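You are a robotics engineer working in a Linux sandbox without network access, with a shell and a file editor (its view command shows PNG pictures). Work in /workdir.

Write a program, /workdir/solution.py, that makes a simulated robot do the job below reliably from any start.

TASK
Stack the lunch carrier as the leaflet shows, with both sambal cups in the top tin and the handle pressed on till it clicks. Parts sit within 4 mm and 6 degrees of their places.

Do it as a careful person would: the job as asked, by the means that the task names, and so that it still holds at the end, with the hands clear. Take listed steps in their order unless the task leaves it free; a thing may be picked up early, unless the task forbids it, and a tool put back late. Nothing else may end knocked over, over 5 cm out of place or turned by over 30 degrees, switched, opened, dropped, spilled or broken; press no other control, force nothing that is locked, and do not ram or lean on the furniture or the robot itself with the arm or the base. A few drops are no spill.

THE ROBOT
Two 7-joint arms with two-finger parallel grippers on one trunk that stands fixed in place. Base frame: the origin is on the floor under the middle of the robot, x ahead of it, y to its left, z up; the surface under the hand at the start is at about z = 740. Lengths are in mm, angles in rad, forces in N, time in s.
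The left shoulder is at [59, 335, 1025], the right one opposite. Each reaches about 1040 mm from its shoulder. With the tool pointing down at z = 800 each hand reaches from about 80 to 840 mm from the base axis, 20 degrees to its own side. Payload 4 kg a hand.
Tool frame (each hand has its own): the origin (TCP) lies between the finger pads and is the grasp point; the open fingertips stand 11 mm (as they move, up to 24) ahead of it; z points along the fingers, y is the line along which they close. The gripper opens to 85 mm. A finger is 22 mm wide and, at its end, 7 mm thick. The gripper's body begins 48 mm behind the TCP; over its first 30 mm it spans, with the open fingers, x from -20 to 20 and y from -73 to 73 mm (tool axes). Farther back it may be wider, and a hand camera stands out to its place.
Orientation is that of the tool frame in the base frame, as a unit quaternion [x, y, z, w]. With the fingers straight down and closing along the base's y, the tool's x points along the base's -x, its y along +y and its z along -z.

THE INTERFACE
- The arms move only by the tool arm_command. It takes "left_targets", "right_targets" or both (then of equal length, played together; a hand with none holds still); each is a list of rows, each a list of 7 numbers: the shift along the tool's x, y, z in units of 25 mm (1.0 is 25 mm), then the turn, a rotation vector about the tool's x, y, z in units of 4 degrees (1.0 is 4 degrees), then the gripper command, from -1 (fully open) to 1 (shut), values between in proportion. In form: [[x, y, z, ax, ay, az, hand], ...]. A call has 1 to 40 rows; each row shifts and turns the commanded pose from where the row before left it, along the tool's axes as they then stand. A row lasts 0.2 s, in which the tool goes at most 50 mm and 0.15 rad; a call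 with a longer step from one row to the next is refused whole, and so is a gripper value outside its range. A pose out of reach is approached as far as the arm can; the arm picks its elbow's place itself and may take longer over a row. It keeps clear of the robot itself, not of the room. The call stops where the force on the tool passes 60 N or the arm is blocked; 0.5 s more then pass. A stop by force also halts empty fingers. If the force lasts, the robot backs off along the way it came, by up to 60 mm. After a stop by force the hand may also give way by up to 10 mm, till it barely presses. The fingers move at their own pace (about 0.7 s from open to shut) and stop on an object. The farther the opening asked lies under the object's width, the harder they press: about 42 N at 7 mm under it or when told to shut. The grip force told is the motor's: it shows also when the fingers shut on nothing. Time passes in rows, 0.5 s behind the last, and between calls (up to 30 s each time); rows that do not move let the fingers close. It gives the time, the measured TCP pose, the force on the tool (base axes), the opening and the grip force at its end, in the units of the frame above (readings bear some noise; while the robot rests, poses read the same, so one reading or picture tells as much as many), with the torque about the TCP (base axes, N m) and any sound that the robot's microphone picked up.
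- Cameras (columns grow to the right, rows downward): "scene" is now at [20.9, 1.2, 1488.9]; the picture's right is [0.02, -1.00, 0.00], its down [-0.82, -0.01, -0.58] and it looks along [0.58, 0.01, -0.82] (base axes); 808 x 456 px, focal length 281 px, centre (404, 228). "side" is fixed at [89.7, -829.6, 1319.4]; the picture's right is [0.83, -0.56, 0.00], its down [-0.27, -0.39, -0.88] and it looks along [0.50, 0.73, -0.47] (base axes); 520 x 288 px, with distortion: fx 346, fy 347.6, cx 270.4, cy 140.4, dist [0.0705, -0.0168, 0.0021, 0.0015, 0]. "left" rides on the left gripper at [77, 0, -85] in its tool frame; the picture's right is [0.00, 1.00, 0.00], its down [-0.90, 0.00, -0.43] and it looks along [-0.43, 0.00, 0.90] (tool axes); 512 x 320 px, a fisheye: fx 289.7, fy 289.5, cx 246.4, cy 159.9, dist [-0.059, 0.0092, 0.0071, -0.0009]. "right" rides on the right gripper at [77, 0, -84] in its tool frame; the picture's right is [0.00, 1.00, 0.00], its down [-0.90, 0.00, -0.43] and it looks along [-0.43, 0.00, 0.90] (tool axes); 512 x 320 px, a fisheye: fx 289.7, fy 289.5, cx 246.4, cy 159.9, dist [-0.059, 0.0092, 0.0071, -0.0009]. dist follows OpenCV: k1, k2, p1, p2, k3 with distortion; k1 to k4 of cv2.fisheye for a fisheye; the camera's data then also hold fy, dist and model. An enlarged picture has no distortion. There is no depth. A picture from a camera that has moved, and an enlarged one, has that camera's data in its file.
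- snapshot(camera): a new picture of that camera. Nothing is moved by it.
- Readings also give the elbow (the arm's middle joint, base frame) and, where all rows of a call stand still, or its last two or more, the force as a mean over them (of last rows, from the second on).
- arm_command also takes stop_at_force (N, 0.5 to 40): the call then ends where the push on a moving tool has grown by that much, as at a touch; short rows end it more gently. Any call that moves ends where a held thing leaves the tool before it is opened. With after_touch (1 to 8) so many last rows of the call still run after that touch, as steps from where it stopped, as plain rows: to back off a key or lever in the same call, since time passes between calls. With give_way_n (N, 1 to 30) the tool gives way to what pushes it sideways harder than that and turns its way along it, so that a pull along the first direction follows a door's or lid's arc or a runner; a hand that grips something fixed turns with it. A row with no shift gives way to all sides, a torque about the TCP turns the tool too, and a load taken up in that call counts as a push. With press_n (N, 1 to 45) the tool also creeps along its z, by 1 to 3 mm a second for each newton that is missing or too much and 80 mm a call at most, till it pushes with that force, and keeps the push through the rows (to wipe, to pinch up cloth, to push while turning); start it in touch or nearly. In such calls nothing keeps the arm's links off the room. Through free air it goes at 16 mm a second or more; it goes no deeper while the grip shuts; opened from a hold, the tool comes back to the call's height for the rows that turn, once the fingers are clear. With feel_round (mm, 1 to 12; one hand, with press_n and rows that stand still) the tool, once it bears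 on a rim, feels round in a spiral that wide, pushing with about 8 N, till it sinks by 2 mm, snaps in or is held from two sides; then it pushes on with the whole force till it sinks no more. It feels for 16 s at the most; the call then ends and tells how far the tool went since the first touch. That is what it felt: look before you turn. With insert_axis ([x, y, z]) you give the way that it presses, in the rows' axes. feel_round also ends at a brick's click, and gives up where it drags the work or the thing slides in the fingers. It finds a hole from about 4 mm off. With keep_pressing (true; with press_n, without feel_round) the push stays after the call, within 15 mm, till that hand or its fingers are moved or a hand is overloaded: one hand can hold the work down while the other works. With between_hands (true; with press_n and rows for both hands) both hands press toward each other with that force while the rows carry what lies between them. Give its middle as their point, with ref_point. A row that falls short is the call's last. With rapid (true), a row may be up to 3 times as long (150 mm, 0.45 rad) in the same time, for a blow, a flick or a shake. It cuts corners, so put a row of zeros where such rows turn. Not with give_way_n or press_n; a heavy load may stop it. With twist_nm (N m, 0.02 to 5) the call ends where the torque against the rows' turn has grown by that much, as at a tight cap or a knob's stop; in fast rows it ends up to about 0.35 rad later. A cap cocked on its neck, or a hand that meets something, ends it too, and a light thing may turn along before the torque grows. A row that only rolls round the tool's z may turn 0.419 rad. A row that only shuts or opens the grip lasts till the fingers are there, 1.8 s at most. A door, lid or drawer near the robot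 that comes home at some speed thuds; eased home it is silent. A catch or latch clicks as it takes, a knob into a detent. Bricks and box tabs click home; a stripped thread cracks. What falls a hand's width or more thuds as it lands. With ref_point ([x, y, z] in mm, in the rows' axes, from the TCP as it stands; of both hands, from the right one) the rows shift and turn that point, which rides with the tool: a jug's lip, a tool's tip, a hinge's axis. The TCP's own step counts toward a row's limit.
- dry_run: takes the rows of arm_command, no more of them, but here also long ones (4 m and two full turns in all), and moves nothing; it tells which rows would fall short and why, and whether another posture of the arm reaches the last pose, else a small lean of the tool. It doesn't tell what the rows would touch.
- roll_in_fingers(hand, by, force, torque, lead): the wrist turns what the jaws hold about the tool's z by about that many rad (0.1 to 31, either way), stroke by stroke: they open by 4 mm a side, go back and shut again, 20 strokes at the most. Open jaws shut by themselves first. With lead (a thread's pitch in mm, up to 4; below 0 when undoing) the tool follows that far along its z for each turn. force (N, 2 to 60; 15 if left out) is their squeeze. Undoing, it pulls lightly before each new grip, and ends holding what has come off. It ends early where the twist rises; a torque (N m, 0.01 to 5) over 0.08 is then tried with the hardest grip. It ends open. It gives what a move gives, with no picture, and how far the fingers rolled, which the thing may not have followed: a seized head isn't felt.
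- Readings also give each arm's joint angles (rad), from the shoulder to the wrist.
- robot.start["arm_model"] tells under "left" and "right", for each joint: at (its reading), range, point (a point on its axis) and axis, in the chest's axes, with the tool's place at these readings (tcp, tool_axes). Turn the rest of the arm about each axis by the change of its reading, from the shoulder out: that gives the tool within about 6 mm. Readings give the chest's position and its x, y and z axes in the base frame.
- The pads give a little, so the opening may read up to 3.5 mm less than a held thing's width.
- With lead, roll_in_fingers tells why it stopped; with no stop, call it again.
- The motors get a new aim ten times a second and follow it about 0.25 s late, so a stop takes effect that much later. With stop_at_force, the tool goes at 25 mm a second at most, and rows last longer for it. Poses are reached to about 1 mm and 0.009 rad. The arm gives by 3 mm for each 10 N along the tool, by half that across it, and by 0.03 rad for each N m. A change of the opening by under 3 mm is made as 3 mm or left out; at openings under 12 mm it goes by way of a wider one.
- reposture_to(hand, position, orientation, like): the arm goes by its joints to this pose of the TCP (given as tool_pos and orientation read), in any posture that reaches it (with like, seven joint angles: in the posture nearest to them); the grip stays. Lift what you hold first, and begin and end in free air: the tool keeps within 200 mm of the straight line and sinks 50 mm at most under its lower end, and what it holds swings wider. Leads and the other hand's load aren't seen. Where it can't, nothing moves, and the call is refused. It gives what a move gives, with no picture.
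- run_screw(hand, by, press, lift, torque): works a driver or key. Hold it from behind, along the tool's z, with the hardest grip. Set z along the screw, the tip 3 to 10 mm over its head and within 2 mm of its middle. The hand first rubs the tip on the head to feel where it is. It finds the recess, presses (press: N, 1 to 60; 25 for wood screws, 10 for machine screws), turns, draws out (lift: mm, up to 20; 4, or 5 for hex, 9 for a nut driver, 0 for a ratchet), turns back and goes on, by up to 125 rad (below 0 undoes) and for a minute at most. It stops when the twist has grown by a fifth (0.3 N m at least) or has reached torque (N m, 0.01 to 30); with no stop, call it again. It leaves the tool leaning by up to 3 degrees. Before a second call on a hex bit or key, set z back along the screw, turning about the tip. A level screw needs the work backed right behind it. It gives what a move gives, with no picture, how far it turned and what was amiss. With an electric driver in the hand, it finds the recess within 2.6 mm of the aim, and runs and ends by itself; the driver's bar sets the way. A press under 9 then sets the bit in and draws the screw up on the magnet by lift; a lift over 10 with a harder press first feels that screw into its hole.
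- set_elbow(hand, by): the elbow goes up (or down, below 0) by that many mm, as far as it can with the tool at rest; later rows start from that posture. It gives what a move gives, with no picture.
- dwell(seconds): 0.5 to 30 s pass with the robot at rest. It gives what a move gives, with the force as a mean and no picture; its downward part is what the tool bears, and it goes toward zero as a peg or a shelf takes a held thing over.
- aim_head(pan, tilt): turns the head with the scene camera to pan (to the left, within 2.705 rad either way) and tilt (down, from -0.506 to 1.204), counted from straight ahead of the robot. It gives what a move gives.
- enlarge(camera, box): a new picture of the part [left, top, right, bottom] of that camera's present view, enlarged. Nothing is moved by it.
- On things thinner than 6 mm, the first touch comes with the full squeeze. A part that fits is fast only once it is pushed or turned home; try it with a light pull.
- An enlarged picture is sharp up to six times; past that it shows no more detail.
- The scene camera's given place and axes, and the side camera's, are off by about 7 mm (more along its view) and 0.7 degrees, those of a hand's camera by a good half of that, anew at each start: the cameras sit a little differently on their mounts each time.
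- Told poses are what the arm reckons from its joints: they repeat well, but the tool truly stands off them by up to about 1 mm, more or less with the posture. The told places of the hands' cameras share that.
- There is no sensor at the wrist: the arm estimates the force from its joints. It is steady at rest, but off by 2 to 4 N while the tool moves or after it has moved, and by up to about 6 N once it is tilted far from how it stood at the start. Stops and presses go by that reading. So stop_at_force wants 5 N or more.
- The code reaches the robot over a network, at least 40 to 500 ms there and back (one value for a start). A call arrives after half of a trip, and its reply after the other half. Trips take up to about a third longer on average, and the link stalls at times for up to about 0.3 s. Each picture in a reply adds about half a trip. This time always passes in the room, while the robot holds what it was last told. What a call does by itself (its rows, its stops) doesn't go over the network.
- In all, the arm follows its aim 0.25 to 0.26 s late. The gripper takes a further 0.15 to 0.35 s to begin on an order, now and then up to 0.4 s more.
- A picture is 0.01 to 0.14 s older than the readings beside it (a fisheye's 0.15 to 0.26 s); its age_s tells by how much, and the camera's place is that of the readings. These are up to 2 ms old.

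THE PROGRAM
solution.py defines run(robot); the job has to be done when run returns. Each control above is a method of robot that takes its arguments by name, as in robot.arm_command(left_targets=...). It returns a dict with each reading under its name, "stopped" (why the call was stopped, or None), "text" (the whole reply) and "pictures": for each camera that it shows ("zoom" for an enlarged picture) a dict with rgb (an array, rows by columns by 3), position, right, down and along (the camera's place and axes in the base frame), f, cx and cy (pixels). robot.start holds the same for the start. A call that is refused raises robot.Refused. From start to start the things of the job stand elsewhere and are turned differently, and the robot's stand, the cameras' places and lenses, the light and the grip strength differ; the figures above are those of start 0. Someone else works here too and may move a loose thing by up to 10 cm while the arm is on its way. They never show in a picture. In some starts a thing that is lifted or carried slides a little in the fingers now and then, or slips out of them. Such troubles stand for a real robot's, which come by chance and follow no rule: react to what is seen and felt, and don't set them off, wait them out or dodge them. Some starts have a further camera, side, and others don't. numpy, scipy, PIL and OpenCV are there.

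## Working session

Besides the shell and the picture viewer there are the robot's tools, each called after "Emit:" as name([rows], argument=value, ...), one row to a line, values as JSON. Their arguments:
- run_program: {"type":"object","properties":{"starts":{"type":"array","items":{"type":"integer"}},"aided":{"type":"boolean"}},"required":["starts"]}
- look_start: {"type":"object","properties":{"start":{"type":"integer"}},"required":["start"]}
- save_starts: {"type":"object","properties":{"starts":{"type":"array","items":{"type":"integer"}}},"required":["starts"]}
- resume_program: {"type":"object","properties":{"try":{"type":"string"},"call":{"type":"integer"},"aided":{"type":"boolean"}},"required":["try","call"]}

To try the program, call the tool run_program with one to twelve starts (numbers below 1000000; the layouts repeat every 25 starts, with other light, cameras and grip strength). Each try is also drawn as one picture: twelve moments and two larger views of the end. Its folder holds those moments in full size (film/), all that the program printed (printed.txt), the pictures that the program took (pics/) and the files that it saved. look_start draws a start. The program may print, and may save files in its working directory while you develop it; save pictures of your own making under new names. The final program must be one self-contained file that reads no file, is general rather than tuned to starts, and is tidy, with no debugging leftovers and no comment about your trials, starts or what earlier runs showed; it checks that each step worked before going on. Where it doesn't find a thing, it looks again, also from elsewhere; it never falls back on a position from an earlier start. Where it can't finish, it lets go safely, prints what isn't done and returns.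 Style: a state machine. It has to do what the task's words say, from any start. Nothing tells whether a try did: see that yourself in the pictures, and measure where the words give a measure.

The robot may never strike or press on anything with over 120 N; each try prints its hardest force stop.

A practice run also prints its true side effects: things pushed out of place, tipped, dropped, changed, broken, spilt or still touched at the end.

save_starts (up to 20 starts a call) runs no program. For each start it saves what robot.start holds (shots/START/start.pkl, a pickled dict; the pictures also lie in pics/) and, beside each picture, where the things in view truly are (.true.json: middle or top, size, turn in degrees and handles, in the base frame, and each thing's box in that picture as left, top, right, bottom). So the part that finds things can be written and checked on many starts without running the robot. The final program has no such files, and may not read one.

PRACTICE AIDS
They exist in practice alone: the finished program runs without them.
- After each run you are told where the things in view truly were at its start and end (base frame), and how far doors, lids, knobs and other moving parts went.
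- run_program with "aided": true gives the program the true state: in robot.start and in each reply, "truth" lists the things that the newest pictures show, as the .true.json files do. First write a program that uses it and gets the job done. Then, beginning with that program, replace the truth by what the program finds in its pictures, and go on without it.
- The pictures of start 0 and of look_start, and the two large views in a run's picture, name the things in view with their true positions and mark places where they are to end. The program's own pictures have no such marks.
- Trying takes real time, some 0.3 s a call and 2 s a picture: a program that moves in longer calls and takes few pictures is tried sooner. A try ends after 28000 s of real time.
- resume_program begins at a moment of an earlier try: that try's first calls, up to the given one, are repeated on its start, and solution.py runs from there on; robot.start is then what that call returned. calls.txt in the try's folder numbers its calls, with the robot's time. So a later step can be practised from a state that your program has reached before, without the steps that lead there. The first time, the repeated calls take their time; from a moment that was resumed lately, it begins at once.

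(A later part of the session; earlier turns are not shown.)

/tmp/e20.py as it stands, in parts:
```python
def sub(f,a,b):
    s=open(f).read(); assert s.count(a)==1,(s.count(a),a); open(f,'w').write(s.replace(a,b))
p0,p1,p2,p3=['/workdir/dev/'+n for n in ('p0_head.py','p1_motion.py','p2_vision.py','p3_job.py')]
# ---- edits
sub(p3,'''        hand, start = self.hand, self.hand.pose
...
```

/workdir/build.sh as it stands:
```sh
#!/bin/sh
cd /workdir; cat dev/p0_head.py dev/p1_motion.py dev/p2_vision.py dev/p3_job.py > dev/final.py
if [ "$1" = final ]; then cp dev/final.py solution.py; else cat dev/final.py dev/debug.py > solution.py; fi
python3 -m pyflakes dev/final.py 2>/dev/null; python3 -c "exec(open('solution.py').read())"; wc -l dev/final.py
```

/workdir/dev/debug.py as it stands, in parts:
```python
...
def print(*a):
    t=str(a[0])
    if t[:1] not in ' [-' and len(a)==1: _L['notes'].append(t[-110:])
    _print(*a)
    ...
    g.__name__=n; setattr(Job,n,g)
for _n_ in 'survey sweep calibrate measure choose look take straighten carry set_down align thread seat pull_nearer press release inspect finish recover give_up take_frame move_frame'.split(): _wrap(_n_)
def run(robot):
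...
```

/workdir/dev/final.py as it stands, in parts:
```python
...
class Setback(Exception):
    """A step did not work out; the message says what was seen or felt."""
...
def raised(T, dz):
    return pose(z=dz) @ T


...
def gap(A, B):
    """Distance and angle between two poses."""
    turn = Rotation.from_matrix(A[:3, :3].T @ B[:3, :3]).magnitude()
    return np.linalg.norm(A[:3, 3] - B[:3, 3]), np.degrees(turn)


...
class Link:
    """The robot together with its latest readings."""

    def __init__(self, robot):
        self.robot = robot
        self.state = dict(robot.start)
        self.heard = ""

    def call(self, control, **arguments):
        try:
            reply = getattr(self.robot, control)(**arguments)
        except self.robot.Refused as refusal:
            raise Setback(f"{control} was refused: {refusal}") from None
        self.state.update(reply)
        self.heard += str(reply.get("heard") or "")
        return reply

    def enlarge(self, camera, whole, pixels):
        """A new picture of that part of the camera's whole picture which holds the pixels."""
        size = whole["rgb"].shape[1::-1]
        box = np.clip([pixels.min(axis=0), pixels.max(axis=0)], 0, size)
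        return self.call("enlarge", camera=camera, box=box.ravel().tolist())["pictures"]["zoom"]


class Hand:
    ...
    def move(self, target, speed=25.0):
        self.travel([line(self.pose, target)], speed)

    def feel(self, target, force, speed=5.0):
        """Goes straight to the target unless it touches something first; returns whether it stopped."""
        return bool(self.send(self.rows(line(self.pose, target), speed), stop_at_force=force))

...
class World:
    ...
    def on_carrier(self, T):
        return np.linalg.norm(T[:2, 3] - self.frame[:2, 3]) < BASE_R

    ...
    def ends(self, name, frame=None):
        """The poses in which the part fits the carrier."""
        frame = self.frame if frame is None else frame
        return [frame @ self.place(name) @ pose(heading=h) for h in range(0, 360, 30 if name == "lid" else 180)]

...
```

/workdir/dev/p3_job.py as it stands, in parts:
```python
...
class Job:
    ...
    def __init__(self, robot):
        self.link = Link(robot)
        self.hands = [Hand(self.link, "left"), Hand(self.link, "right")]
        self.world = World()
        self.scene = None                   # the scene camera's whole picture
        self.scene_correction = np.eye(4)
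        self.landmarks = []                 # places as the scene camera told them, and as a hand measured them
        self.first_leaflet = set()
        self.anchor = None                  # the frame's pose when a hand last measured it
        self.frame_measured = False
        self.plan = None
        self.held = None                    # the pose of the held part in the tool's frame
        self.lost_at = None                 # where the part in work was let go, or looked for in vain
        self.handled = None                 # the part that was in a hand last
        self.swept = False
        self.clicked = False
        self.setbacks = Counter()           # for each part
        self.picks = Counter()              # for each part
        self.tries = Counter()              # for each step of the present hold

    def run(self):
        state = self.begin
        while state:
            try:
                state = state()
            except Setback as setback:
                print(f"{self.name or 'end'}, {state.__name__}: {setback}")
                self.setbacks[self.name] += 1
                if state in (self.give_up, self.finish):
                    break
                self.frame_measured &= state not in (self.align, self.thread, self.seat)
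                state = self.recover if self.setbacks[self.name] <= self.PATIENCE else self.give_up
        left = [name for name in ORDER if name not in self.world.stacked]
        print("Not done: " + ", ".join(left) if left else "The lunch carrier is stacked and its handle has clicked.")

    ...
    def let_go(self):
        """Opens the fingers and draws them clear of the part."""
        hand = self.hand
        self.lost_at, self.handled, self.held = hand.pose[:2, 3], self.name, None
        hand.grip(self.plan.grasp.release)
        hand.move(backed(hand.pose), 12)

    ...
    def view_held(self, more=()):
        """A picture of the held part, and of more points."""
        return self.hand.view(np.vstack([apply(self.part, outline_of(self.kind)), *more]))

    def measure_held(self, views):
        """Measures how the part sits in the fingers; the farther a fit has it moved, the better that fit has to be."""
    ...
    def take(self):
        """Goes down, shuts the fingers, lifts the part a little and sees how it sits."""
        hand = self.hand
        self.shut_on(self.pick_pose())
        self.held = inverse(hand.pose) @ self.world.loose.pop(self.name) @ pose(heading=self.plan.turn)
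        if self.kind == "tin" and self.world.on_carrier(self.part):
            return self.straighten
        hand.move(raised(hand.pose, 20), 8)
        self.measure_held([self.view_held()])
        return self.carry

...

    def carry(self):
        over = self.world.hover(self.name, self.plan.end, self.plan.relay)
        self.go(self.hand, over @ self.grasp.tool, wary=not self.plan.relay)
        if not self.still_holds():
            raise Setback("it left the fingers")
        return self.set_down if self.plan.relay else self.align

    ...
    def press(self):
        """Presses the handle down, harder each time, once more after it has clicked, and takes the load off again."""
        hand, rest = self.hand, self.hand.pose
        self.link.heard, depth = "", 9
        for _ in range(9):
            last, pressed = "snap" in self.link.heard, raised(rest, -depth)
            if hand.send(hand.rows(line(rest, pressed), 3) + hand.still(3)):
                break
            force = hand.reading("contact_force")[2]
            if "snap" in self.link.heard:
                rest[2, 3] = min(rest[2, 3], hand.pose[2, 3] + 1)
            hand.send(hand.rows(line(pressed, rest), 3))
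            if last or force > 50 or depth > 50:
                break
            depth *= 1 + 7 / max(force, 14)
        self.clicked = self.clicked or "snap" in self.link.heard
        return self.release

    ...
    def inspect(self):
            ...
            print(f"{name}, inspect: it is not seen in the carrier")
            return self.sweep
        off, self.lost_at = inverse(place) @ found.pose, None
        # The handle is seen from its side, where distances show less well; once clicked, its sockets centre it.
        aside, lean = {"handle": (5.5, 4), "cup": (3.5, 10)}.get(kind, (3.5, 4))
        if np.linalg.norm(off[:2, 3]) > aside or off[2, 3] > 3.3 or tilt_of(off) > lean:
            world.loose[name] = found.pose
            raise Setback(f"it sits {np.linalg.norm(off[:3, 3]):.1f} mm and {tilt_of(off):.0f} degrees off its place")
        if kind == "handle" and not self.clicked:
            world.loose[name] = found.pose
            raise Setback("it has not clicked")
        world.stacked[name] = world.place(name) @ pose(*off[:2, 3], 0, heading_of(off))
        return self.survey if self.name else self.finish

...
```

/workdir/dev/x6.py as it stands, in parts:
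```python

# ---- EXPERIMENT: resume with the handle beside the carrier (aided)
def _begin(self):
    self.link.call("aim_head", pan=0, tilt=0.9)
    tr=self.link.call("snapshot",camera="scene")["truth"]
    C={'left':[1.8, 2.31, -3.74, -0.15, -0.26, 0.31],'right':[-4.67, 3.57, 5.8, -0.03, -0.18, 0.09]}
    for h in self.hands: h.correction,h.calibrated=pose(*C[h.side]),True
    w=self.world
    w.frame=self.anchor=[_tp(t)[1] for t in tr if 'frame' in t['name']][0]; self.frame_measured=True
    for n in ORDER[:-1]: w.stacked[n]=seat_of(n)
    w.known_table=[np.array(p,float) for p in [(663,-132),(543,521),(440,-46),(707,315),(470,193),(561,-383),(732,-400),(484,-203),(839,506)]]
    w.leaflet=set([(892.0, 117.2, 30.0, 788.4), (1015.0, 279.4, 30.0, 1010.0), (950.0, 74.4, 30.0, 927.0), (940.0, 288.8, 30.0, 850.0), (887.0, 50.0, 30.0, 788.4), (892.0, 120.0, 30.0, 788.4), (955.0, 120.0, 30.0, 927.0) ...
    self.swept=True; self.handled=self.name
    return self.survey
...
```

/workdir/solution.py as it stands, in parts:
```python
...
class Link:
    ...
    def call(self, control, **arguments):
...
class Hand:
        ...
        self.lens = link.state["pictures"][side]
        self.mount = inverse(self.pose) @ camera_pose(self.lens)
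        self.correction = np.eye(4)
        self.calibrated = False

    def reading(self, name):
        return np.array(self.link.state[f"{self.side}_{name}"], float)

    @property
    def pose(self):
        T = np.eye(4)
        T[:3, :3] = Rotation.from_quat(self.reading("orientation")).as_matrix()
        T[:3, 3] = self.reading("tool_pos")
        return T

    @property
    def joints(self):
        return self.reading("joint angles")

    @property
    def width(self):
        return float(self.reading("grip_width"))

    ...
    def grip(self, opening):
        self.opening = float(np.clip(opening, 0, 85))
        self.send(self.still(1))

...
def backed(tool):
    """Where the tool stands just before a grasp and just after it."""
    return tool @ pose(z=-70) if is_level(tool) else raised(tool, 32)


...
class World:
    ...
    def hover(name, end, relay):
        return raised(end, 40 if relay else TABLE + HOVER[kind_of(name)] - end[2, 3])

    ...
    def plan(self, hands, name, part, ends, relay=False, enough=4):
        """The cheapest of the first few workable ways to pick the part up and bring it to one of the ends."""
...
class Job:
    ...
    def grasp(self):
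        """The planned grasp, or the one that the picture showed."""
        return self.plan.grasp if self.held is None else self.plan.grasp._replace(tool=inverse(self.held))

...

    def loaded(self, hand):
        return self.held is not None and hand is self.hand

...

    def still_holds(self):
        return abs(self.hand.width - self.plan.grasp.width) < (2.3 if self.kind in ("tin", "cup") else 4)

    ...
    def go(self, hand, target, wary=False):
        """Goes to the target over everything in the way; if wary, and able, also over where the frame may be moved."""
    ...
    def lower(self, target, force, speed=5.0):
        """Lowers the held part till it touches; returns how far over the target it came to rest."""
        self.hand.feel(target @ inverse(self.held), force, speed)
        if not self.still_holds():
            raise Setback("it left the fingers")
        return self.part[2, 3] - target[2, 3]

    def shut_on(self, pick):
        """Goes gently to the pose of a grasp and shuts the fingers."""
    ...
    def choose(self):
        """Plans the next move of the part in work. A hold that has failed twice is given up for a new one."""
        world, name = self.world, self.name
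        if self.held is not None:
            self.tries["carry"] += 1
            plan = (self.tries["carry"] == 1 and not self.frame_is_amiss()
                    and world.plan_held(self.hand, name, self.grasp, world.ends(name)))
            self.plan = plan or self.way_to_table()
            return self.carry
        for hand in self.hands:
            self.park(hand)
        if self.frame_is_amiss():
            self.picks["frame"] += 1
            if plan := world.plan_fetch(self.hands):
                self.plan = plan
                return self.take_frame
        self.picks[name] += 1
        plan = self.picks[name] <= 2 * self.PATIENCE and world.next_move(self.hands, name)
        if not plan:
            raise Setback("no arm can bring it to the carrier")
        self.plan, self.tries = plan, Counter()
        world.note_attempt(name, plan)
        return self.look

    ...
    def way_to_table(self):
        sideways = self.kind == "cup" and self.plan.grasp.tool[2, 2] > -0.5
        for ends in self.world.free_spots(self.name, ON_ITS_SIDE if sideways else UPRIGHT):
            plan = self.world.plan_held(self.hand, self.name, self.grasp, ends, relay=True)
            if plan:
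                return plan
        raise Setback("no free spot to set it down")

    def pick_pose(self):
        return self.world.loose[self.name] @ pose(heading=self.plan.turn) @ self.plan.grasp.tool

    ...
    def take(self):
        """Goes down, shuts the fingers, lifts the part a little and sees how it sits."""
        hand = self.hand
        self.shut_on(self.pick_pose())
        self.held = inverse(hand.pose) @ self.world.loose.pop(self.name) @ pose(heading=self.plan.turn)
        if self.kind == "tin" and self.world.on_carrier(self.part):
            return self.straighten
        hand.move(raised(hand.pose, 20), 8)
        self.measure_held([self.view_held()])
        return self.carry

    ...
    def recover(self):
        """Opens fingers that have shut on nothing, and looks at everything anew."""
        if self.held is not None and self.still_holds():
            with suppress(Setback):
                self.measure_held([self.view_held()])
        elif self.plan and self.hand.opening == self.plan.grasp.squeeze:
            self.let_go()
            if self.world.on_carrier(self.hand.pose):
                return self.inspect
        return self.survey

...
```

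Emit:
resume_program(try="032_start1035", call=24)

```text
start 1035: the program ran to its end; ended at 836 s after 366 calls; force stops 0; side effects: rantang frame on the floor; rantang green on the floor; rantang yellow on the floor; rantang blue on the floor; rantang pink on the floor; rantang cream on the floor; picture: runs/034_start1035/film.png
truly, at the start (base frame, mm): lunch carrier frame middle [704.0, -54.0, 863.0], turned 98.0 degrees; green lunch tin middle [655.0, -226.0, 763.0], turned 175.0 degrees; yellow lunch tin middle [547.0, 360.0, 763.0], turned 95.0 degrees; blue lunch tin middle [474.0, -211.0, 763.0], turned 107.0 degrees; pink lunch tin middle [706.0, 108.0, 763.0], turned -177.0 degrees; cream lunch tin middle [516.0, 178.0, 763.0], turned -100.0 degrees; sambal cup middle [762.0, -486.0, 753.0], turned 130.0 degrees; sambal cup middle [659.0, -440.0, 753.0], turned 119.0 degrees; lunch carrier lid middle [485.0, -408.0, 756.0], turned 104.0 degrees; lunch carrier handle middle [690.0, 319.0, 749.0], turned 91.0 degrees
truly, at the end (base frame, mm): lunch carrier frame middle [284.0, 264.0, 60.0], turned 91.0 degrees; green lunch tin middle [188.0, 264.0, 60.0], turned 90.0 degrees; yellow lunch tin middle [231.0, 265.0, 60.0], turned 91.0 degrees; blue lunch tin middle [273.0, 264.0, 60.0], turned 90.0 degrees; pink lunch tin middle [315.0, 264.0, 60.0], turned -90.0 degrees; cream lunch tin middle [358.0, 264.0, 60.0], turned -90.0 degrees; sambal cup middle [358.0, 260.0, 23.0], turned -92.0 degrees; sambal cup middle [358.0, 229.0, 54.0], turned 102.0 degrees; lunch carrier lid middle [391.0, 266.0, 60.0], turned 90.0 degrees; lunch carrier handle middle [423.0, 265.0, 58.0], turned 91.0 degrees
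eft hand): the held thing left the tool; the commanded pose is now the measured one
Not done: handle
----------------------------------------------------------------------------------------------------------------------------------------------------------------------------------------------------------------------------------------------------------------------------------------------------------------------------------------------------------------------------------------------------------------------------------------------------------------------------------------------------------------------------------------------------------------------------------------------------------------------------------------------------------------------------------------------------------------------------------------------------------------------------------------------------------------------------------------------------------------------------------------------------------------------------------------------------------------------------------------------------------------------------------------------------------------------------------------------------------------------------------------------------------------------------------------------------------------------------------------------------------------------------------------------------------------------------------------------------------------------------------------------------------------------------------------------------------------------------------------------------------------------------------------------------------------------------------------------------------------------------------------------------------------------------------------------------------------------------------------------------------------------------------------------------------------------------------------------------------------------------------------------------------------------------------------------------------------------------
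t 836 calls 364
handle, measure: the carrier is not where it was last seen
handle, measure: the carrier is not where it was last seen
handle, measure: the carrier is not where it was last seen
handle, measure: the carrier is not where it was last seen
handle, measure: the carrier is not where it was last seen
handle, measure: the carrier is not where it was last seen
rm was stopped in row 12 (left hand): the held thing left the tool; the commanded pose is now the measured one
Not done: handle
```

```bash
cd /workdir; grep -n "take_frame" -A14 runs/034_start1035/printed.txt | cut -c1-170 | head -50; echo ......; awk '/ lid inspect/{f=1} f' runs/034_start1035/printed.txt | cut -c1-200 | head -120
```

```text
28:[132s #23] green take_frame
29-      fit#25 frame s3 sup 0.77 d [ 0.7 -1.1  0.   0.   0.   0. ]
30-[156s #29] green move_frame
31-[167s #33] green survey
32-      seen 10 of 10 missing set()
33-[171s #36] green measure
34-      fit#38 frame s5 sup 0.83 d [ 0.7  0.1 -0.4 -0.4  0.   0. ]
35-      fit#38 frame s1.2 sup 0.96 d [-0.6 -0.2 -1.   0.   0.   0. ]
36-      scene [-1.83  0.52 -1.26  0.49 -0.31 -0.49]
37-[183s #38] green choose
38-      plan right  0.8 lean 10.0 end [661.5 -57.9 790.  -81.3]
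39-[187s #39] green look
40-      fit#41 tin s14.0 sup 0.98 d [ 0.8 -0.7  0.3 -0.1  0.   0. ]
41-      fit#43 tin s4.0 sup 0.97 d [-0.8  0.2 -0.4 -0.1  0.   0. ]
42-[195s #43] green take
......
[619s #258] lid inspect
      fit#260 lid s5 sup 0.98 d [ 1.1  0.5 -0.1  0.   0.   0. ]
      fit#260 frame s1.2 sup 0.95 d [-0.6 -0.5 -0.7  0.   0.   0. ]
      fit#260 lid s3 sup 0.98 d [ 0.5  0.5 -0.1 -0.  -0.3  0.1]
[621s #260] handle survey
      seen 2 of 2 missing set()
[626s #263] handle choose
      plan left  0.8 lean 1.0 end [ 633.7  -76.  1027.    99.3]
[626s #263] handle look
      fit#265 handle s14.0 sup 0.77 d [-0.7 -1.3 -1.   0.  -0.2  0. ]
      fit#267 handle s4.0 sup 0.77 d [ 0.4 -1.5 -0.2  0.   0.1  0. ]
[637s #267] handle take
      fit#272 handle s2.0 sup 0.88 d [ 0.2 -1.8 -0.5  0.6  0.1  1.3]
[644s #272] handle carry
[651s #273] handle align
      fit#275 handle s2.0 sup 0.75 d [ 0.   3.4  0.8 -3.3  0.   2.4]
      fit#275 handle s4.0 sup 0.83 d [-0.2  4.   0.5 -3.6 -0.1  0.3]
      fit#275 handle s10.0 sup 0.84 d [-0.1  4.   0.5 -3.6 -0.1  0.3]
      fit#275 handle s18.0 sup 0.82 d [-0.1  4.   0.5 -3.6 -0.1  0.2]
      fit#275 lid s4 sup 0.80 d [0.4 0.1 0.5 0.  0.  0. ]
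      fit#275 frame s4 sup 0.83 d [ 0.   0.2 -2.1  0.   0.   0. ]
      off [-0.3 -0.1 29.9 -0.1 -0.3  0.2] F [-2.4 -1.7  1.5] w 15.5
[653s #276] handle thread
      fit#279 handle s2.0 sup 0.82 d [-0.1  0.1  0.2 -0.3 -0.  -0.4]
      fit#279 handle s4.0 sup 0.82 d [-0.1  0.   0.2 -0.2 -0.  -0.2]
      fit#279 handle s10.0 sup 0.82 d [-0.1  0.   0.1 -0.2 -0.  -0.3]
      fit#279 handle s18.0 sup 0.83 d [-0.1  0.1  0.2 -0.2 -0.  -0.3]
      off [-0.  -0.2  9.3 -0.   0.3 -0.2] F [-2.9 -1.6  0.2] w 15.5
[657s #279] handle seat
      heard snap
      off [ 0.4  0.1  0.3 -0.2  0.  -0.5] F [-3.5 -1.7  0.6] w 15.5
[660s #280] handle press
      off [-0.   0.4  0.1 -0.  -0.2 -0.3] F [-4.3 -1.3 -1.8] w 16.1
[705s #294] handle release
[712s #296] handle inspect
      fit#297 handle s3 sup 0.79 d [ 0.5 -0.7 -0.1  0.7  0.2 -0.7]
handle, inspect: it has not clicked
[712s #297] handle recover
[712s #297] handle survey
      seen 0 of 2 missing {'handle'}
[723s #301] handle choose
      plan left  0.2 lean 0.0 end [ 633.5  -76.  1027.    99.3]
[732s #302] handle look
      fit#304 handle s14 sup 0.76 d [-0.6  0.7  0.2  0.5 -0.  -0.2]
      fit#306 handle s4 sup 0.84 d [ 0.6  0.3 -0.2 -0.7  0.   0.3]
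[743s #306] handle take
      fit#311 handle s2.0 sup 0.82 d [-0.1  0.4  0.5 -0.5  0.1 -0.6]
      fit#311 handle s4.0 sup 0.82 d [-0.1  0.4  0.5 -0.5  0.1 -0.6]
      fit#311 handle s10.0 sup 0.83 d [-0.1  0.4  0.5 -0.5  0.1 -0.7]
      fit#311 handle s18.0 sup 0.82 d [-0.1  0.4  0.5 -0.5  0.1 -0.7]
[752s #311] handle carry
[754s #312] handle align
      fit#314 handle s2.0 sup 0.80 d [ 0.  -0.1 -0.  -0.1  0.2 -0.1]
      fit#314 handle s4.0 sup 0.80 d [ 0.  -0.1  0.  -0.1  0.2 -0.1]
      fit#314 handle s10.0 sup 0.79 d [ 0.  -0.1 -0.  -0.1  0.2 -0.1]
      fit#314 handle s18.0 sup 0.79 d [ 0.  -0.1  0.  -0.1  0.2 -0.1]
      fit#314 lid s4 sup 0.33 d [-3.3 -5.2  1.7  0.   0.   0. ]
      fit#314 lid s14 sup 0.35 d [-9.9 -4.8  3.1  0.   0.   0. ]
handle, align: the carrier is not where it was last seen
[754s #314] handle recover
      fit#315 handle s2.0 sup 0.84 d [ 0.   0.   0.1  0.1 -0.2 -0.1]
      fit#315 handle s4.0 sup 0.83 d [ 0.1  0.   0.   0.1 -0.2 -0.1]
      fit#315 handle s10.0 sup 0.85 d [ 0.   0.   0.1  0.  -0.2 -0.2]
      fit#315 handle s18.0 sup 0.86 d [ 0.   0.   0.1  0.  -0.2 -0.2]
[754s #315] handle survey
      seen 0 of 1 missing set()
[762s #318] handle measure
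      fit#320 lid s5 sup 0.04 d [3.1 4.8 3.1 0.  0.  0. ]
      fit#320 lid s20 sup 0.05 d [-5.9 20.3 -0.2  0.   0.   0. ]
      fit#320 lid s20 sup 0.06 d [ 5.2 20.2 -0.   0.   0.   0. ]
      fit#320 lid s20 sup 0.06 d [-15.6  14.9  -0.5   0.    0.    0. ]
      fit#320 lid s20 sup 0.06 d [14.9 14.6 -0.5  0.   0.   0. ]
      fit#320 lid s20 sup 0.06 d [-21.3   5.3  -0.4   0.    0.    0. ]
      fit#320 lid s20 sup 0.05 d [20.3  4.9 -0.4  0.   0.   0. ]
handle, measure: the carrier is not where it was last seen
[766s #320] handle recover
      fit#321 handle s2.0 sup 0.27 d [-1.3 -0.9 -1.2  3.6 -1.1  1.3]
      fit#321 handle s4.0 sup 0.35 d [-1.  -4.3 -1.5 -2.   0.5  1.5]
      fit#321 handle s10.0 sup 0.41 d [  2.4 -10.1  -1.2   5.5   0.9  -0.5]
      fit#321 handle s18.0 sup 0.42 d [  2.6 -10.7  -1.1   5.4   0.8  11.3]
[766s #321] handle survey
      seen 0 of 1 missing set()
[772s #325] handle measure
      fit#327 lid s5 sup 0.01 d [-0.4  1.4 -2.4  0.   0.   0. ]
      fit#327 lid s20 sup 0.09 d [-2.  19.8  2.1  0.   0.   0. ]
      fit#327 lid s20 sup 0.09 d [ 8.4 17.9  1.5  0.   0.   0. ]
      fit#327 lid s20 sup 0.08 d [-12.   16.4   1.6   0.    0.    0. ]
      fit#327 lid s20 sup 0.09 d [16.4 11.   1.9  0.   0.   0. ]
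      fit#327 lid s20 sup 0.09 d [-18.9   8.4   1.5   0.    0.    0. ]
      fit#327 lid s20 sup 0.10 d [20.   1.   1.4  0.   0.   0. ]
handle, measure: the carrier is not where it was last seen
[776s #327] handle recover
      fit#328 handle s2.0 sup 0.26 d [-0.9 -2.8 -0.9  4.3 -0.7  2.3]
      fit#328 handle s4.0 sup 0.38 d [-0.5 -5.8 -1.3 -0.6  0.4  0.3]
      fit#328 handle s10.0 sup 0.41 d [  1.9 -10.   -1.1   4.4   0.7   3.8]
      fit#328 handle s18.0 sup 0.40 d [  2.8 -11.5  -1.    6.7   0.9  11.4]
[776s #328] handle survey
      seen 0 of 1 missing set()
[782s #332] handle measure
      fit#334 lid s5 sup 0.07 d [-0.7  3.7  4.3  0.   0.   0. ]
      fit#334 lid s20 sup 0.06 d [-5.8 18.9  1.8  0.   0.   0. ]
      fit#334 lid s20 sup 0.05 d [ 4.7 19.   1.9  0.   0.   0. ]
      fit#334 lid s20 sup 0.06 d [-14.7  13.8   1.6   0.    0.    0. ]
      fit#334 lid s20 sup 0.04 d [14.4 14.6 -0.4  0.   0.   0. ]
      fit#334 lid s20 sup 0.06 d [-20.    4.7   1.9   0.    0.    0. ]
      fit#334 lid s20 sup 0.05 d [18.9  4.7  1.9  0.   0.   0. ]
handle, measure: the carrier is not where it was last seen
[787s #334] handle recover
      fit#335 handle s2.0 sup 0.29 d [-0.5 -3.8 -1.1  3.9 -0.5  2.8]
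      fit#335 handle s4.0 sup 0.37 d [-0.6 -5.5 -1.4 -1.   0.3  0.5]
      fit#335 handle s10.0 sup 0.37 d [  2.3 -10.5  -1.1   5.4   0.8   6.5]
      fit#335 handle s18.0 sup 0.40 d [ 1.5 -9.1 -1.1  3.1  0.5 14.3]
[787s #335] handle survey
      seen 0 of 1 missing set()
[793s #339] handle measure
      fit#341 lid s5 sup 0.05 d [1.2 6.5 3.5 0.  0.  0. ]
      fit#341 lid s20 sup 0.05 d [-4.1 21.5 -2.   0.   0.   0. ]
      fit#341 lid s20 sup 0.05 d [ 7.4 20.2 -1.7  0.   0.   0. ]
      fit#341 lid s20 sup 0.06 d [-14.5  16.7  -1.8   0.    0.    0. ]
      fit#341 lid s20 sup 0.07 d [17.  13.5 -2.7  0.   0.   0. ]
```

View /workdir/runs/034_start1035/film.png

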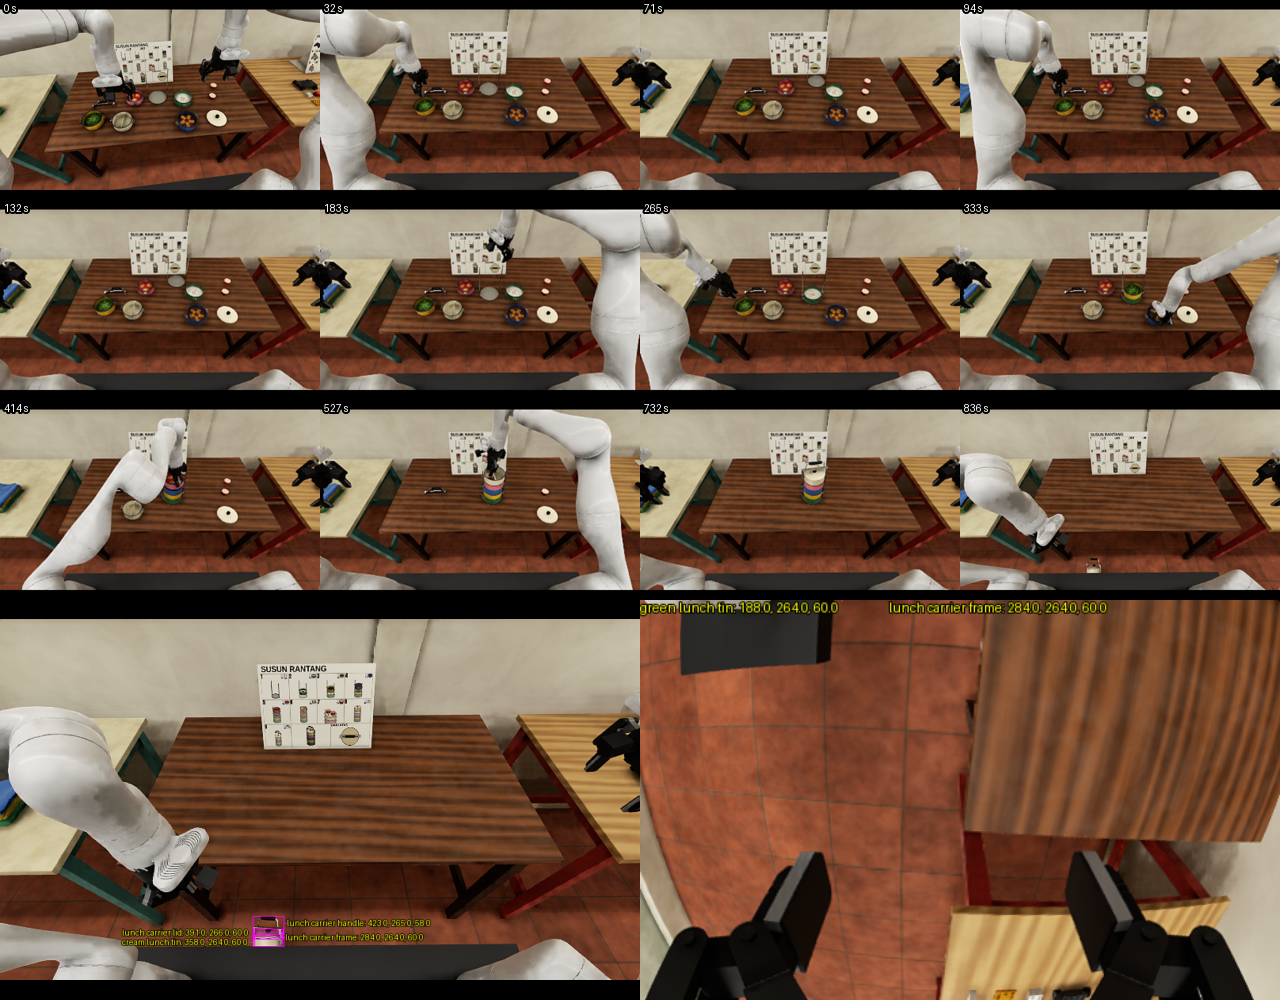

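```bash
cd /workdir; python3 - <<'E'
import pickle,numpy as np
st,c=pickle.load(open('runs/034_start1035/calls.pkl','rb'))
for i in list(range(277,297))+list(range(305,320)):
    k,a,r=c[i-1]
    if 'left_contact_force' in r and k=='arm_command':
        print(i,k,{q:v for q,v in a.items() if 'targets' not in q},np.round(r['left_tool_pos'],1),r['left_contact_force'],r['left_torque'],r['left_grip_width'],r.get('heard'),(r.get('stopped') or '')[:60])
print()
for i in range(25,35):
    k,a,r=c[i-1]
    if k=='arm_command':
        s='right'
        print(i,k,{q:v for q,v in a.items() if 'targets' not in q},np.round(r[s+'_tool_pos'],1),r[s+'_contact_force'],r[s+'_torque'],r[s+'_grip_width'],r.get('heard'),(r.get('stopped') or '')[:60])
E
echo; grep -h "heard" runs/*/printed.txt | sort | uniq -c; for f in runs/*/printed.txt; do awk -v f=$f '/^\[/{s=$3" "$4" "$5} /heard/{print f, s, $0}' $f; done | cut -c1-120 | tail -60
```

```text
277 arm_command {} [ 616.4  -75.3 1046.2] [-1.4, -1.5, 2.0] [-0.04, 0.62, 0.05] 15.5 None 
278 arm_command {'stop_at_force': 6} [ 616.4  -75.2 1035. ] [-2.9, -1.6, 0.2] [-0.16, 0.36, 0.36] 15.5 None 
280 arm_command {'stop_at_force': 7} [ 616.   -74.8 1026. ] [-3.5, -1.7, 0.6] [-0.07, 0.12, 0.28] 15.5 snap stopped in row 8 (left hand): the force on the tool changed 
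281 arm_command {} [ 615.9  -74.9 1025.6] [-4.7, -2.4, 12.0] [-0.22, 0.44, 0.03] 15.5 None 
282 arm_command {} [ 615.9  -74.9 1025.7] [-3.3, -1.2, -0.4] [-0.19, 0.31, -0.06] 16.1 None 
283 arm_command {} [ 615.8  -75.  1025.5] [-4.0, 0.1, 15.9] [-0.07, 0.41, -0.22] 15.5 None 
284 arm_command {} [ 615.9  -75.  1025.8] [-3.3, -0.4, -1.0] [-0.25, 0.32, -0.14] 16.1 None 
285 arm_command {} [ 615.7  -75.1 1025.3] [-1.7, -0.3, 24.7] [-0.04, 0.47, -0.01] 15.5 None 
286 arm_command {} [ 615.8  -75.1 1025.7] [-2.7, -0.2, -0.3] [-0.27, 0.38, -0.12] 16.1 None 
287 arm_command {} [ 615.8  -75.2 1025.1] [-1.2, -0.6, 31.9] [0.06, 0.23, 0.05] 15.5 None 
288 arm_command {} [ 615.8  -75.1 1025.7] [-3.4, -0.9, -1.4] [-0.27, 0.24, -0.1] 16.1 None 
289 arm_command {} [ 615.7  -75.2 1024.9] [0.0, -0.6, 38.7] [0.17, 0.04, 0.08] 15.5 None 
290 arm_command {} [ 615.8  -75.1 1025.7] [-3.6, -1.3, -1.4] [-0.22, 0.13, -0.07] 16.1 None 
291 arm_command {} [ 615.6  -75.3 1024.8] [-0.1, 0.9, 47.0] [0.13, -0.06, 0.11] 16.1 None 
292 arm_command {} [ 615.9  -75.2 1025.8] [-3.9, -1.6, -1.8] [-0.35, 0.17, 0.07] 16.1 None 
293 arm_command {} [ 615.7  -75.3 1024.6] [0.3, 1.2, 53.5] [0.05, 0.03, 0.33] 16.1 None 
294 arm_command {} [ 615.8  -75.3 1025.8] [-4.3, -1.3, -1.8] [-0.41, 0.26, 0.26] 16.1 None 
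295 arm_command {} [ 615.9  -75.1 1026.4] [-4.1, -1.6, 1.3] [-0.03, 0.63, 0.21] 32.5 None 
296 arm_command {} [ 546.4  -74.8 1021.1] [-2.6, -1.0, -0.5] [0.05, 0.17, 0.15] 32.5 None 
305 arm_command {} [ 548.3  -92.2 1021.5] [-3.9, -0.8, 0.5] [0.05, 0.51, -0.02] 32.5 None 
307 arm_command {} [ 547.1  -90.  1021.6] [-3.3, -1.5, 1.6] [0.06, 0.47, 0.11] 32.5 None 
308 arm_command {'stop_at_force': 7} [ 616.6  -78.7 1026. ] [-3.6, -1.5, 2.5] [-0.16, 0.75, 0.06] 32.5 None 
309 arm_command {} [ 616.5  -78.5 1026.2] [-4.5, -1.6, 2.4] [0.08, 0.77, 0.18] 15.5 None 
310 arm_command {} [ 616.3  -77.9 1046.2] [-5.4, -1.4, -15.9] [-0.15, 0.47, 0.03] 15.5 None 
312 arm_command {} [ 616.8  -79.3 1056.5] [-3.2, 1.2, -15.0] [0.06, 0.68, -0.2] 15.5 None 
316 arm_command {} [ 340.6  500.5 1115.1] [-0.5, 0.6, -15.9] [-0.06, -0.47, -0.21] 16.1 None 
319 arm_command {} [ 340.7  500.5 1115.1] [-0.4, -0.1, -15.5] [-0.1, -0.37, -0.01] 16.1 None 

26 arm_command {} [ 785.1 -185.1 1011.8] [1.3, -2.0, 0.4] [0.12, 0.18, -0.27] 34.1 None 
27 arm_command {} [ 784.  -184.4 1012.1] [1.3, -2.3, -0.3] [0.13, 0.04, -0.27] 34.1 None 
28 arm_command {'stop_at_force': 7} [ 785.3 -184.3  979.4] [1.2, -1.3, 1.0] [0.13, 0.39, -0.14] 34.1 None 
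29 arm_command {} [ 785.2 -184.   979.2] [1.4, -0.6, 0.5] [0.07, 0.36, -0.13] 2.8 None 
30 arm_command {} [ 664.4 -125.7  995.6] [2.6, -1.9, -2.3] [-0.14, 0.14, -0.23] 2.8 None 
31 arm_command {'stop_at_force': 6} [ 663.9 -125.1  979.8] [1.3, -3.3, 1.7] [-0.05, 0.1, -0.28] 2.8 None 
32 arm_command {} [ 663.7 -125.1  979.7] [1.1, -1.5, -0.3] [0.1, 0.03, -0.34] 34.1 None 
33 arm_command {} [ 663.5 -123.9 1010.6] [1.6, -1.7, -1.1] [0.01, 0.13, -0.17] 34.1 None 
34 arm_command {} [ 338.6 -498.7 1120. ] [0.7, -0.4, -0.3] [0.01, 0.18, -0.05] 34.1 None 

     30       heard snap
      9       heard thud
      1       heard thud, thud
      1       heard thud, thud, thud
      1    pressed False [444.4, -2.7, 1026.4, -81.9, -0.8, 274.5] F [ 1.2 -4.8 26.7] w 16.0 33.6 None ['heard: snap']
      1 heard: snap
runs/009_start21/printed.txt     pressed False [444.4, -2.7, 1026.4, -81.9, -0.8, 274.5] F [ 1.2 -4.8 26.7] w 16.0 33.6 
runs/009_start21/printed.txt  heard: snap
runs/010_start21/printed.txt lid survey        heard thud
runs/011_start0/printed.txt handle press        heard snap
runs/011_start19/printed.txt handle press        heard snap
runs/011_start21/printed.txt handle carry        heard thud
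runs/012_start10/printed.txt handle press        heard snap
runs/012_start11/printed.txt handle press        heard snap
runs/012_start16/printed.txt handle press        heard snap
runs/012_start21/printed.txt handle press        heard snap
runs/012_start3/printed.txt handle press        heard snap
runs/012_start7/printed.txt handle press        heard snap
runs/013_start1/printed.txt handle press        heard snap
runs/013_start2/printed.txt cup 2 carry       heard thud
runs/013_start2/printed.txt cup 2 recover       heard thud
runs/013_start4/printed.txt handle press        heard snap
runs/013_start5/printed.txt handle press        heard snap
runs/013_start6/printed.txt handle carry        heard thud
runs/013_start6/printed.txt handle press        heard snap
runs/013_start8/printed.txt handle press        heard snap
runs/017_start102/printed.txt handle press        heard snap
runs/017_start109/printed.txt handle press        heard snap
runs/017_start112/printed.txt handle press        heard snap
runs/017_start113/printed.txt handle press        heard snap
runs/017_start114/printed.txt handle press        heard snap
runs/017_start115/printed.txt handle press        heard snap
runs/017_start117/printed.txt handle press        heard snap
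runs/017_start118/printed.txt handle press        heard snap
runs/017_start120/printed.txt handle press        heard snap
runs/017_start122/printed.txt handle press        heard snap
runs/017_start123/printed.txt handle press        heard snap
runs/017_start124/printed.txt handle press        heard snap
runs/019_start1003/printed.txt handle press        heard snap
runs/022_start103/printed.txt handle press        heard snap
runs/023_start106/printed.txt handle survey        heard thud, thud, thud
runs/024_start107/printed.txt yellow carry        heard thud
runs/025_start106/printed.txt yellow carry        heard thud
runs/025_start106/printed.txt pink carry        heard thud
runs/025_start107/printed.txt blue recover        heard thud
runs/031_start1019/printed.txt handle press        heard snap
runs/033_start1035/printed.txt handle press        heard snap
runs/034_start1035/printed.txt handle seat        heard snap
runs/034_start1035/printed.txt handle give_up        heard thud, thud
```

```bash
cd /workdir && cat > /tmp/e61.py <<'E'
exec(open('/tmp/e20.py').read().split('# ---- edits')[0])
sub(p1,'''    """The robot together with its latest readings."""''','''    """The robot together with its latest readings, and whether a click has been heard."""''')
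sub(p1,'''        self.heard = ""
''','''        self.clicked = False
''')
sub(p1,'''        self.heard += str(reply.get("heard") or "")
''','''        self.clicked |= "snap" in str(reply.get("heard"))
''')
sub(p3,'''        self.clicked = False
''','''        self.holds_fast = False             # whether the handle has withstood a light pull
''')
sub(p3,'''"The lunch carrier is stacked and its handle has clicked."''','''"The lunch carrier is stacked and its handle is fast."''')
sub(p3,'''        if self.kind == "tin" and self.world.on_carrier(self.part):
            return self.straighten
''','''        if self.kind in ("tin", "handle") and self.world.on_carrier(self.part):
            return self.straighten if self.kind == "tin" else self.tug
''')
sub(p3,'''    def carry(self):
''','''    def tug(self):
        """Pulls lightly at a handle that sits on the carrier. If it is fast, it is pressed again and never lifted."""
        hand, rest = self.hand, self.hand.pose
        self.holds_fast = hand.feel(raised(rest, 24), 7, 2)
        if not self.holds_fast:
            self.link.clicked = False
            self.measure_held([self.view_held()])
            return self.carry
        hand.move(rest, 2)
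        if min(max(gap(end, self.part)) for end in self.world.ends(self.name)) > 8:
            self.let_go()
            raise Setback("it is wedged on the carrier")
        return self.press

    def carry(self):
''')
sub(p3,'''        hand, rest = self.hand, self.hand.pose
        self.link.heard, depth = "", 9
        for _ in range(9):
            last, pressed = "snap" in self.link.heard, raised(rest, -depth)
''','''        hand, rest, depth = self.hand, self.hand.pose, 9
        for _ in range(9):
            last, pressed = self.link.clicked, raised(rest, -depth)
''')
sub(p3,'''            if "snap" in self.link.heard:
''','''            if self.link.clicked:
''')
sub(p3,'''        self.clicked = self.clicked or "snap" in self.link.heard
''','')
sub(p3,'''        if kind == "handle" and not self.clicked:''','''        if kind == "handle" and not (self.link.clicked or self.holds_fast):''')
E
python3 /tmp/e61.py; grep -n "heard\|clicked" dev/p*.py; sed -n '/    def thread/,/    def release/p' dev/p3_job.py
```

```text
dev/p1_motion.py:70:    """The robot together with its latest readings, and whether a click has been heard."""
dev/p1_motion.py:75:        self.clicked = False
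dev/p1_motion.py:83:        self.clicked |= "snap" in str(reply.get("heard"))
dev/p3_job.py:561:            self.link.clicked = False
dev/p3_job.py:671:        """Presses the handle down, harder each time, once more after it has clicked, and takes the load off again."""
dev/p3_job.py:674:            last, pressed = self.link.clicked, raised(rest, -depth)
dev/p3_job.py:678:            if self.link.clicked:
dev/p3_job.py:713:        # The handle is seen from its side, where distances show less well; once clicked, its sockets centre it.
dev/p3_job.py:718:        if kind == "handle" and not (self.link.clicked or self.holds_fast):
dev/p3_job.py:720:            raise Setback("it has not clicked")
    def thread(self):
        """Lowers both slots or sockets over the tips of the uprights, and sees that they went in."""
        mouth = LUG_BOTTOM if self.kind == "tin" else SOCKET_END
        touching = raised(self.plan.end, TABLE + POST_TOP - mouth - self.plan.end[2, 3])
        if self.kind == "tin" and self.lower(raised(touching, 12), 6) > 4:
            raise Setback("it met an upright with its bottom")
        self.put(raised(touching, 4), 5)
        before = self.held
        short = self.lower(raised(touching, -7), 6, 2.5)
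        self.measure_held([self.view_held()])
        if short > 3 or max(gap(before, self.held)) > 2.5:
            self.hand.move(raised(self.hand.pose, 20), 8)
            self.tries["thread"] += 1
            if self.tries["thread"] % 3 == 0:
                raise Setback("it does not go over the uprights")
            self.put(self.world.hover(self.name, self.plan.end, False))
            return self.align
        self.held = before
        return self.seat

    def seat(self):
        """Lowers the part onto its place. If it stops short, it may have slid in the fingers and is measured anew."""
        end = self.plan.end
        if self.part[2, 3] > end[2, 3] + 20 and self.lower(raised(end, 10), 8) < 3:
            self.put(raised(end, 8), 5)
        short = self.lower(raised(end, -2.5), 7, 2.5) - 2.5
        if short > 4.5:
            self.measure_held([self.view_held()])
            self.hand.move(raised(self.hand.pose, 8), 5)
            self.tries["seat"] += 1
            if self.tries["seat"] % 3 == 0:
                raise Setback(f"it sticks {short:.0f} mm over its place")
            self.put(raised(end, self.part[2, 3] - end[2, 3]), 5)
            return self.seat
        if short < -1.8 and self.lower(raised(end, -8), 7, 2) < 2:
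            raise Setback("it finds nothing to rest on")
        if self.name == TINS[0]:
            return self.pull_nearer
        return self.press if self.kind == "handle" else self.release

    def pull_nearer(self):
        """Slides a frame that stands almost out of reach a little nearer, by the first tin."""
        frame = self.world.handier_frame(self.hands)
        if frame is not self.world.frame:
            end = frame @ inverse(self.world.frame) @ self.plan.end
            if self.hand.chain.follow(self.hand.joints, line(self.hand.pose, end @ inverse(self.held))):
                self.hand.move(raised(end, 1) @ inverse(self.held), 4)
                self.plan = self.plan._replace(end=end)
                self.world.frame, self.frame_measured = frame, False
        return self.release

    def press(self):
        """Presses the handle down, harder each time, once more after it has clicked, and takes the load off again."""
        hand, rest, depth = self.hand, self.hand.pose, 9
        for _ in range(9):
            last, pressed = self.link.clicked, raised(rest, -depth)
            if hand.send(hand.rows(line(rest, pressed), 3) + hand.still(3)):
                break
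            force = hand.reading("contact_force")[2]
            if self.link.clicked:
                rest[2, 3] = min(rest[2, 3], hand.pose[2, 3] + 1)
            hand.send(hand.rows(line(pressed, rest), 3))
            if last or force > 50 or depth > 50:
                break
            depth *= 1 + 7 / max(force, 14)
        return self.release

    def release(self):
```

```bash
cd /workdir && cat > /tmp/e62.py <<'E'
exec(open('/tmp/e20.py').read().split('# ---- edits')[0])
sub(p3,'''        self.holds_fast = False             # whether the handle has withstood a light pull
''','''        self.resists = False                # whether the handle has withstood a light pull
''')
sub(p3,'''    def loaded(self, hand):
''','''    @property
    def fast(self):
        """Whether the part in work is the handle, and fast: the whole carrier would come up with it."""
        return self.kind == "handle" and (self.link.clicked or self.resists)

    def loaded(self, hand):
''')
sub(p3,'''        self.holds_fast = hand.feel(raised(rest, 24), 7, 2)
        if not self.holds_fast:
            self.link.clicked = False
''','''        self.resists = hand.feel(raised(rest, 24), 7, 2)
        if not self.resists:
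''')
sub(p3,'''        self.shut_on(self.pick_pose())
''','''        self.shut_on(self.pick_pose())
        self.link.clicked = self.resists = False
''')
sub(p3,'''        short = self.lower(raised(touching, -7), 6, 2.5)
''','''        short = self.lower(raised(touching, -7), 6, 2.5)
        if self.fast:
            return self.press
''')
sub(p3,'''        short = self.lower(raised(end, -2.5), 7, 2.5) - 2.5
''','''        short = self.lower(raised(end, -2.5), 7, 2.5) - 2.5
        if self.fast:
            return self.press
''')
sub(p3,'''not (self.link.clicked or self.holds_fast):''','''not self.fast:''')
sub(p3,'''        """Opens fingers that have shut on nothing, and looks at everything anew."""
        if self.held is not None and self.still_holds():
''','''        """Opens fingers that have shut on nothing or on a fast handle, and looks at everything anew."""
        if self.held is not None and self.still_holds() and not self.fast:
''')
sub(p3,'''        if self.held is not None:
            if self.still_holds():
                self.plan = self.way_to_table()
                self.go(self.hand, self.world.hover(self.name, self.plan.end, True) @ self.grasp.tool)
                self.lower(raised(self.plan.end, -2), 6)
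            self.let_go()
        return self.finish
''','''        if self.held is not None and self.still_holds() and not self.fast:
            self.plan = self.way_to_table()
            self.go(self.hand, self.world.hover(self.name, self.plan.end, True) @ self.grasp.tool)
            self.lower(raised(self.plan.end, -2), 6)
        if self.is_shut():
            self.let_go()
        return self.finish
''')
sub(p3,'''        elif self.plan and self.hand.opening == self.plan.grasp.squeeze:
''','''        elif self.is_shut():
''')
sub(p3,'''    def still_holds(self):
''','''    def is_shut(self):
        return self.plan is not None and self.hand.opening == self.plan.grasp.squeeze

    def still_holds(self):
''')
E
python3 /tmp/e62.py; sed -i "s/give_up take_frame/give_up tug take_frame/" dev/debug.py
python3 - <<'E'
s=open('/workdir/dev/x6.py').read()
s=s.replace("resume with the handle beside the carrier (aided)","resume with the handle on the carrier, its click not heard (aided)")
s=s.replace("""'left':[1.8, 2.31, -3.74, -0.15, -0.26, 0.31],'right':[-4.67, 3.57, 5.8, -0.03, -0.18, 0.09]""","""'left':[0.47, -2.24,  5.16, -0.06, -0.12,  0.07],'right':[-1.84,  2.7 ,  0.2 ,  0.13,  0.22,  0.01]""")
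s=s.replace("""    self.link.call("aim_head", pan=0, tilt=0.9)
""","""    h=self.hands[0]
    if h.width<25: h.grip(32); h.move(backed(h.pose),12)
    self.link.call("aim_head", pan=0, tilt=0.9)
""")
open('/workdir/dev/x8.py','w').write(s)
E
./build.sh && cat dev/x8.py >> solution.py; awk 'length>120{print FILENAME": "FNR}' dev/p*.py; sed -n '300,325p' runs/034_start1035/calls.txt
```

```text
1999 dev/final.py
300 650.9 s enlarge
301 651.0 s enlarge
302 653.3 s arm_command
303 655.1 s arm_command
304 657.2 s arm_command
305 657.3 s enlarge
306 659.9 s arm_command
307 662.5 s arm_command
308 664.5 s arm_command
309 667.2 s arm_command
310 669.4 s arm_command
311 672.6 s arm_command
312 675.1 s arm_command
313 678.7 s arm_command
314 681.7 s arm_command
315 685.6 s arm_command
316 689.1 s arm_command
317 693.3 s arm_command
318 696.8 s arm_command
319 701.4 s arm_command
320 705.4 s arm_command
321 706.7 s arm_command
322 711.9 s arm_command
323 712.0 s enlarge
324 717.8 s arm_command
325 722.9 s reposture_to
```

Emit:
resume_program(try="034_start1035", call=322, aided=true)

```text
start 1035: the program ran to its end; ended at 900 s after 101 calls; force stops 0; side effects: none; picture: runs/035_start1035/film.png
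truly, at the start (base frame, mm): lunch carrier frame middle [704.0, -54.0, 863.0], turned 98.0 degrees; green lunch tin middle [655.0, -226.0, 763.0], turned 175.0 degrees; yellow lunch tin middle [547.0, 360.0, 763.0], turned 95.0 degrees; blue lunch tin middle [474.0, -211.0, 763.0], turned 107.0 degrees; pink lunch tin middle [706.0, 108.0, 763.0], turned -177.0 degrees; cream lunch tin middle [516.0, 178.0, 763.0], turned -100.0 degrees; sambal cup middle [762.0, -486.0, 753.0], turned 130.0 degrees; sambal cup middle [659.0, -440.0, 753.0], turned 119.0 degrees; lunch carrier lid middle [485.0, -408.0, 756.0], turned 104.0 degrees; lunch carrier handle middle [690.0, 319.0, 749.0], turned 91.0 degrees
truly, at the end (base frame, mm): lunch carrier frame middle [659.0, -59.0, 863.0], turned 102.0 degrees; green lunch tin middle [657.0, -228.0, 763.0], turned 173.0 degrees; yellow lunch tin middle [629.0, -76.0, 771.0], turned 100.0 degrees; blue lunch tin middle [472.0, -211.0, 763.0], turned 105.0 degrees; pink lunch tin middle [630.0, -75.0, 813.0], turned -80.0 degrees; cream lunch tin middle [630.0, -76.0, 856.0], turned -80.0 degrees; sambal cup middle [646.0, -51.0, 852.0], turned -115.0 degrees; sambal cup middle [639.0, -98.0, 854.0], turned -179.0 degrees; lunch carrier lid middle [630.0, -77.0, 889.0], turned 130.0 degrees; lunch carrier handle middle [470.0, 25.0, 749.0], turned -180.0 degrees
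] err [28.8 19.4 74.4] 0.0
handle, measure: the carrier is not where it was last seen
[875s #92] handle give_up
[892s #97] handle finish
Not done: handle
----------------------------------------------------------------------------------------------------------------------------------------------------------------------------------------------------------------------------------------------------------------------------------------------------------------------------------------------------------------------------------------------------------------------------------------------------------------------------------------------------------------------------------------------------------------------------------------------------------------------------------------------------------------------------------------------------------------------------------------------------------------------------------------------------------------------------------------------------------------------------------------------------------------------------------------------------------------------------------------------------------------------------------------------------------------------------------------------------------------------------------------------------------------------------------------------------------------------------------------------------------------------------------------------------------------------------------------------------------------------------------------------------------------------------------------------------------------------------------------------------------------------------------------------------------------------------------------------------------------------------------------------------------------------------------------------------------------------------------------------------------------------------------------------------------------------------------------------------------------------------------------------------------------------------------------------------------------------------
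t 900 calls 99
handle, measure: the carrier is not where it was last seen
handle, measure: the carrier is not where it was last seen
handle, measure: the carrier is not where it was last seen
handle, measure: the carrier is not where it was last seen
handle, measure: the carrier is not where it was last seen
handle, measure: the carrier is not where it was last seen
handle, measure: the carrier is not where it was last seen
Not done: handle
```

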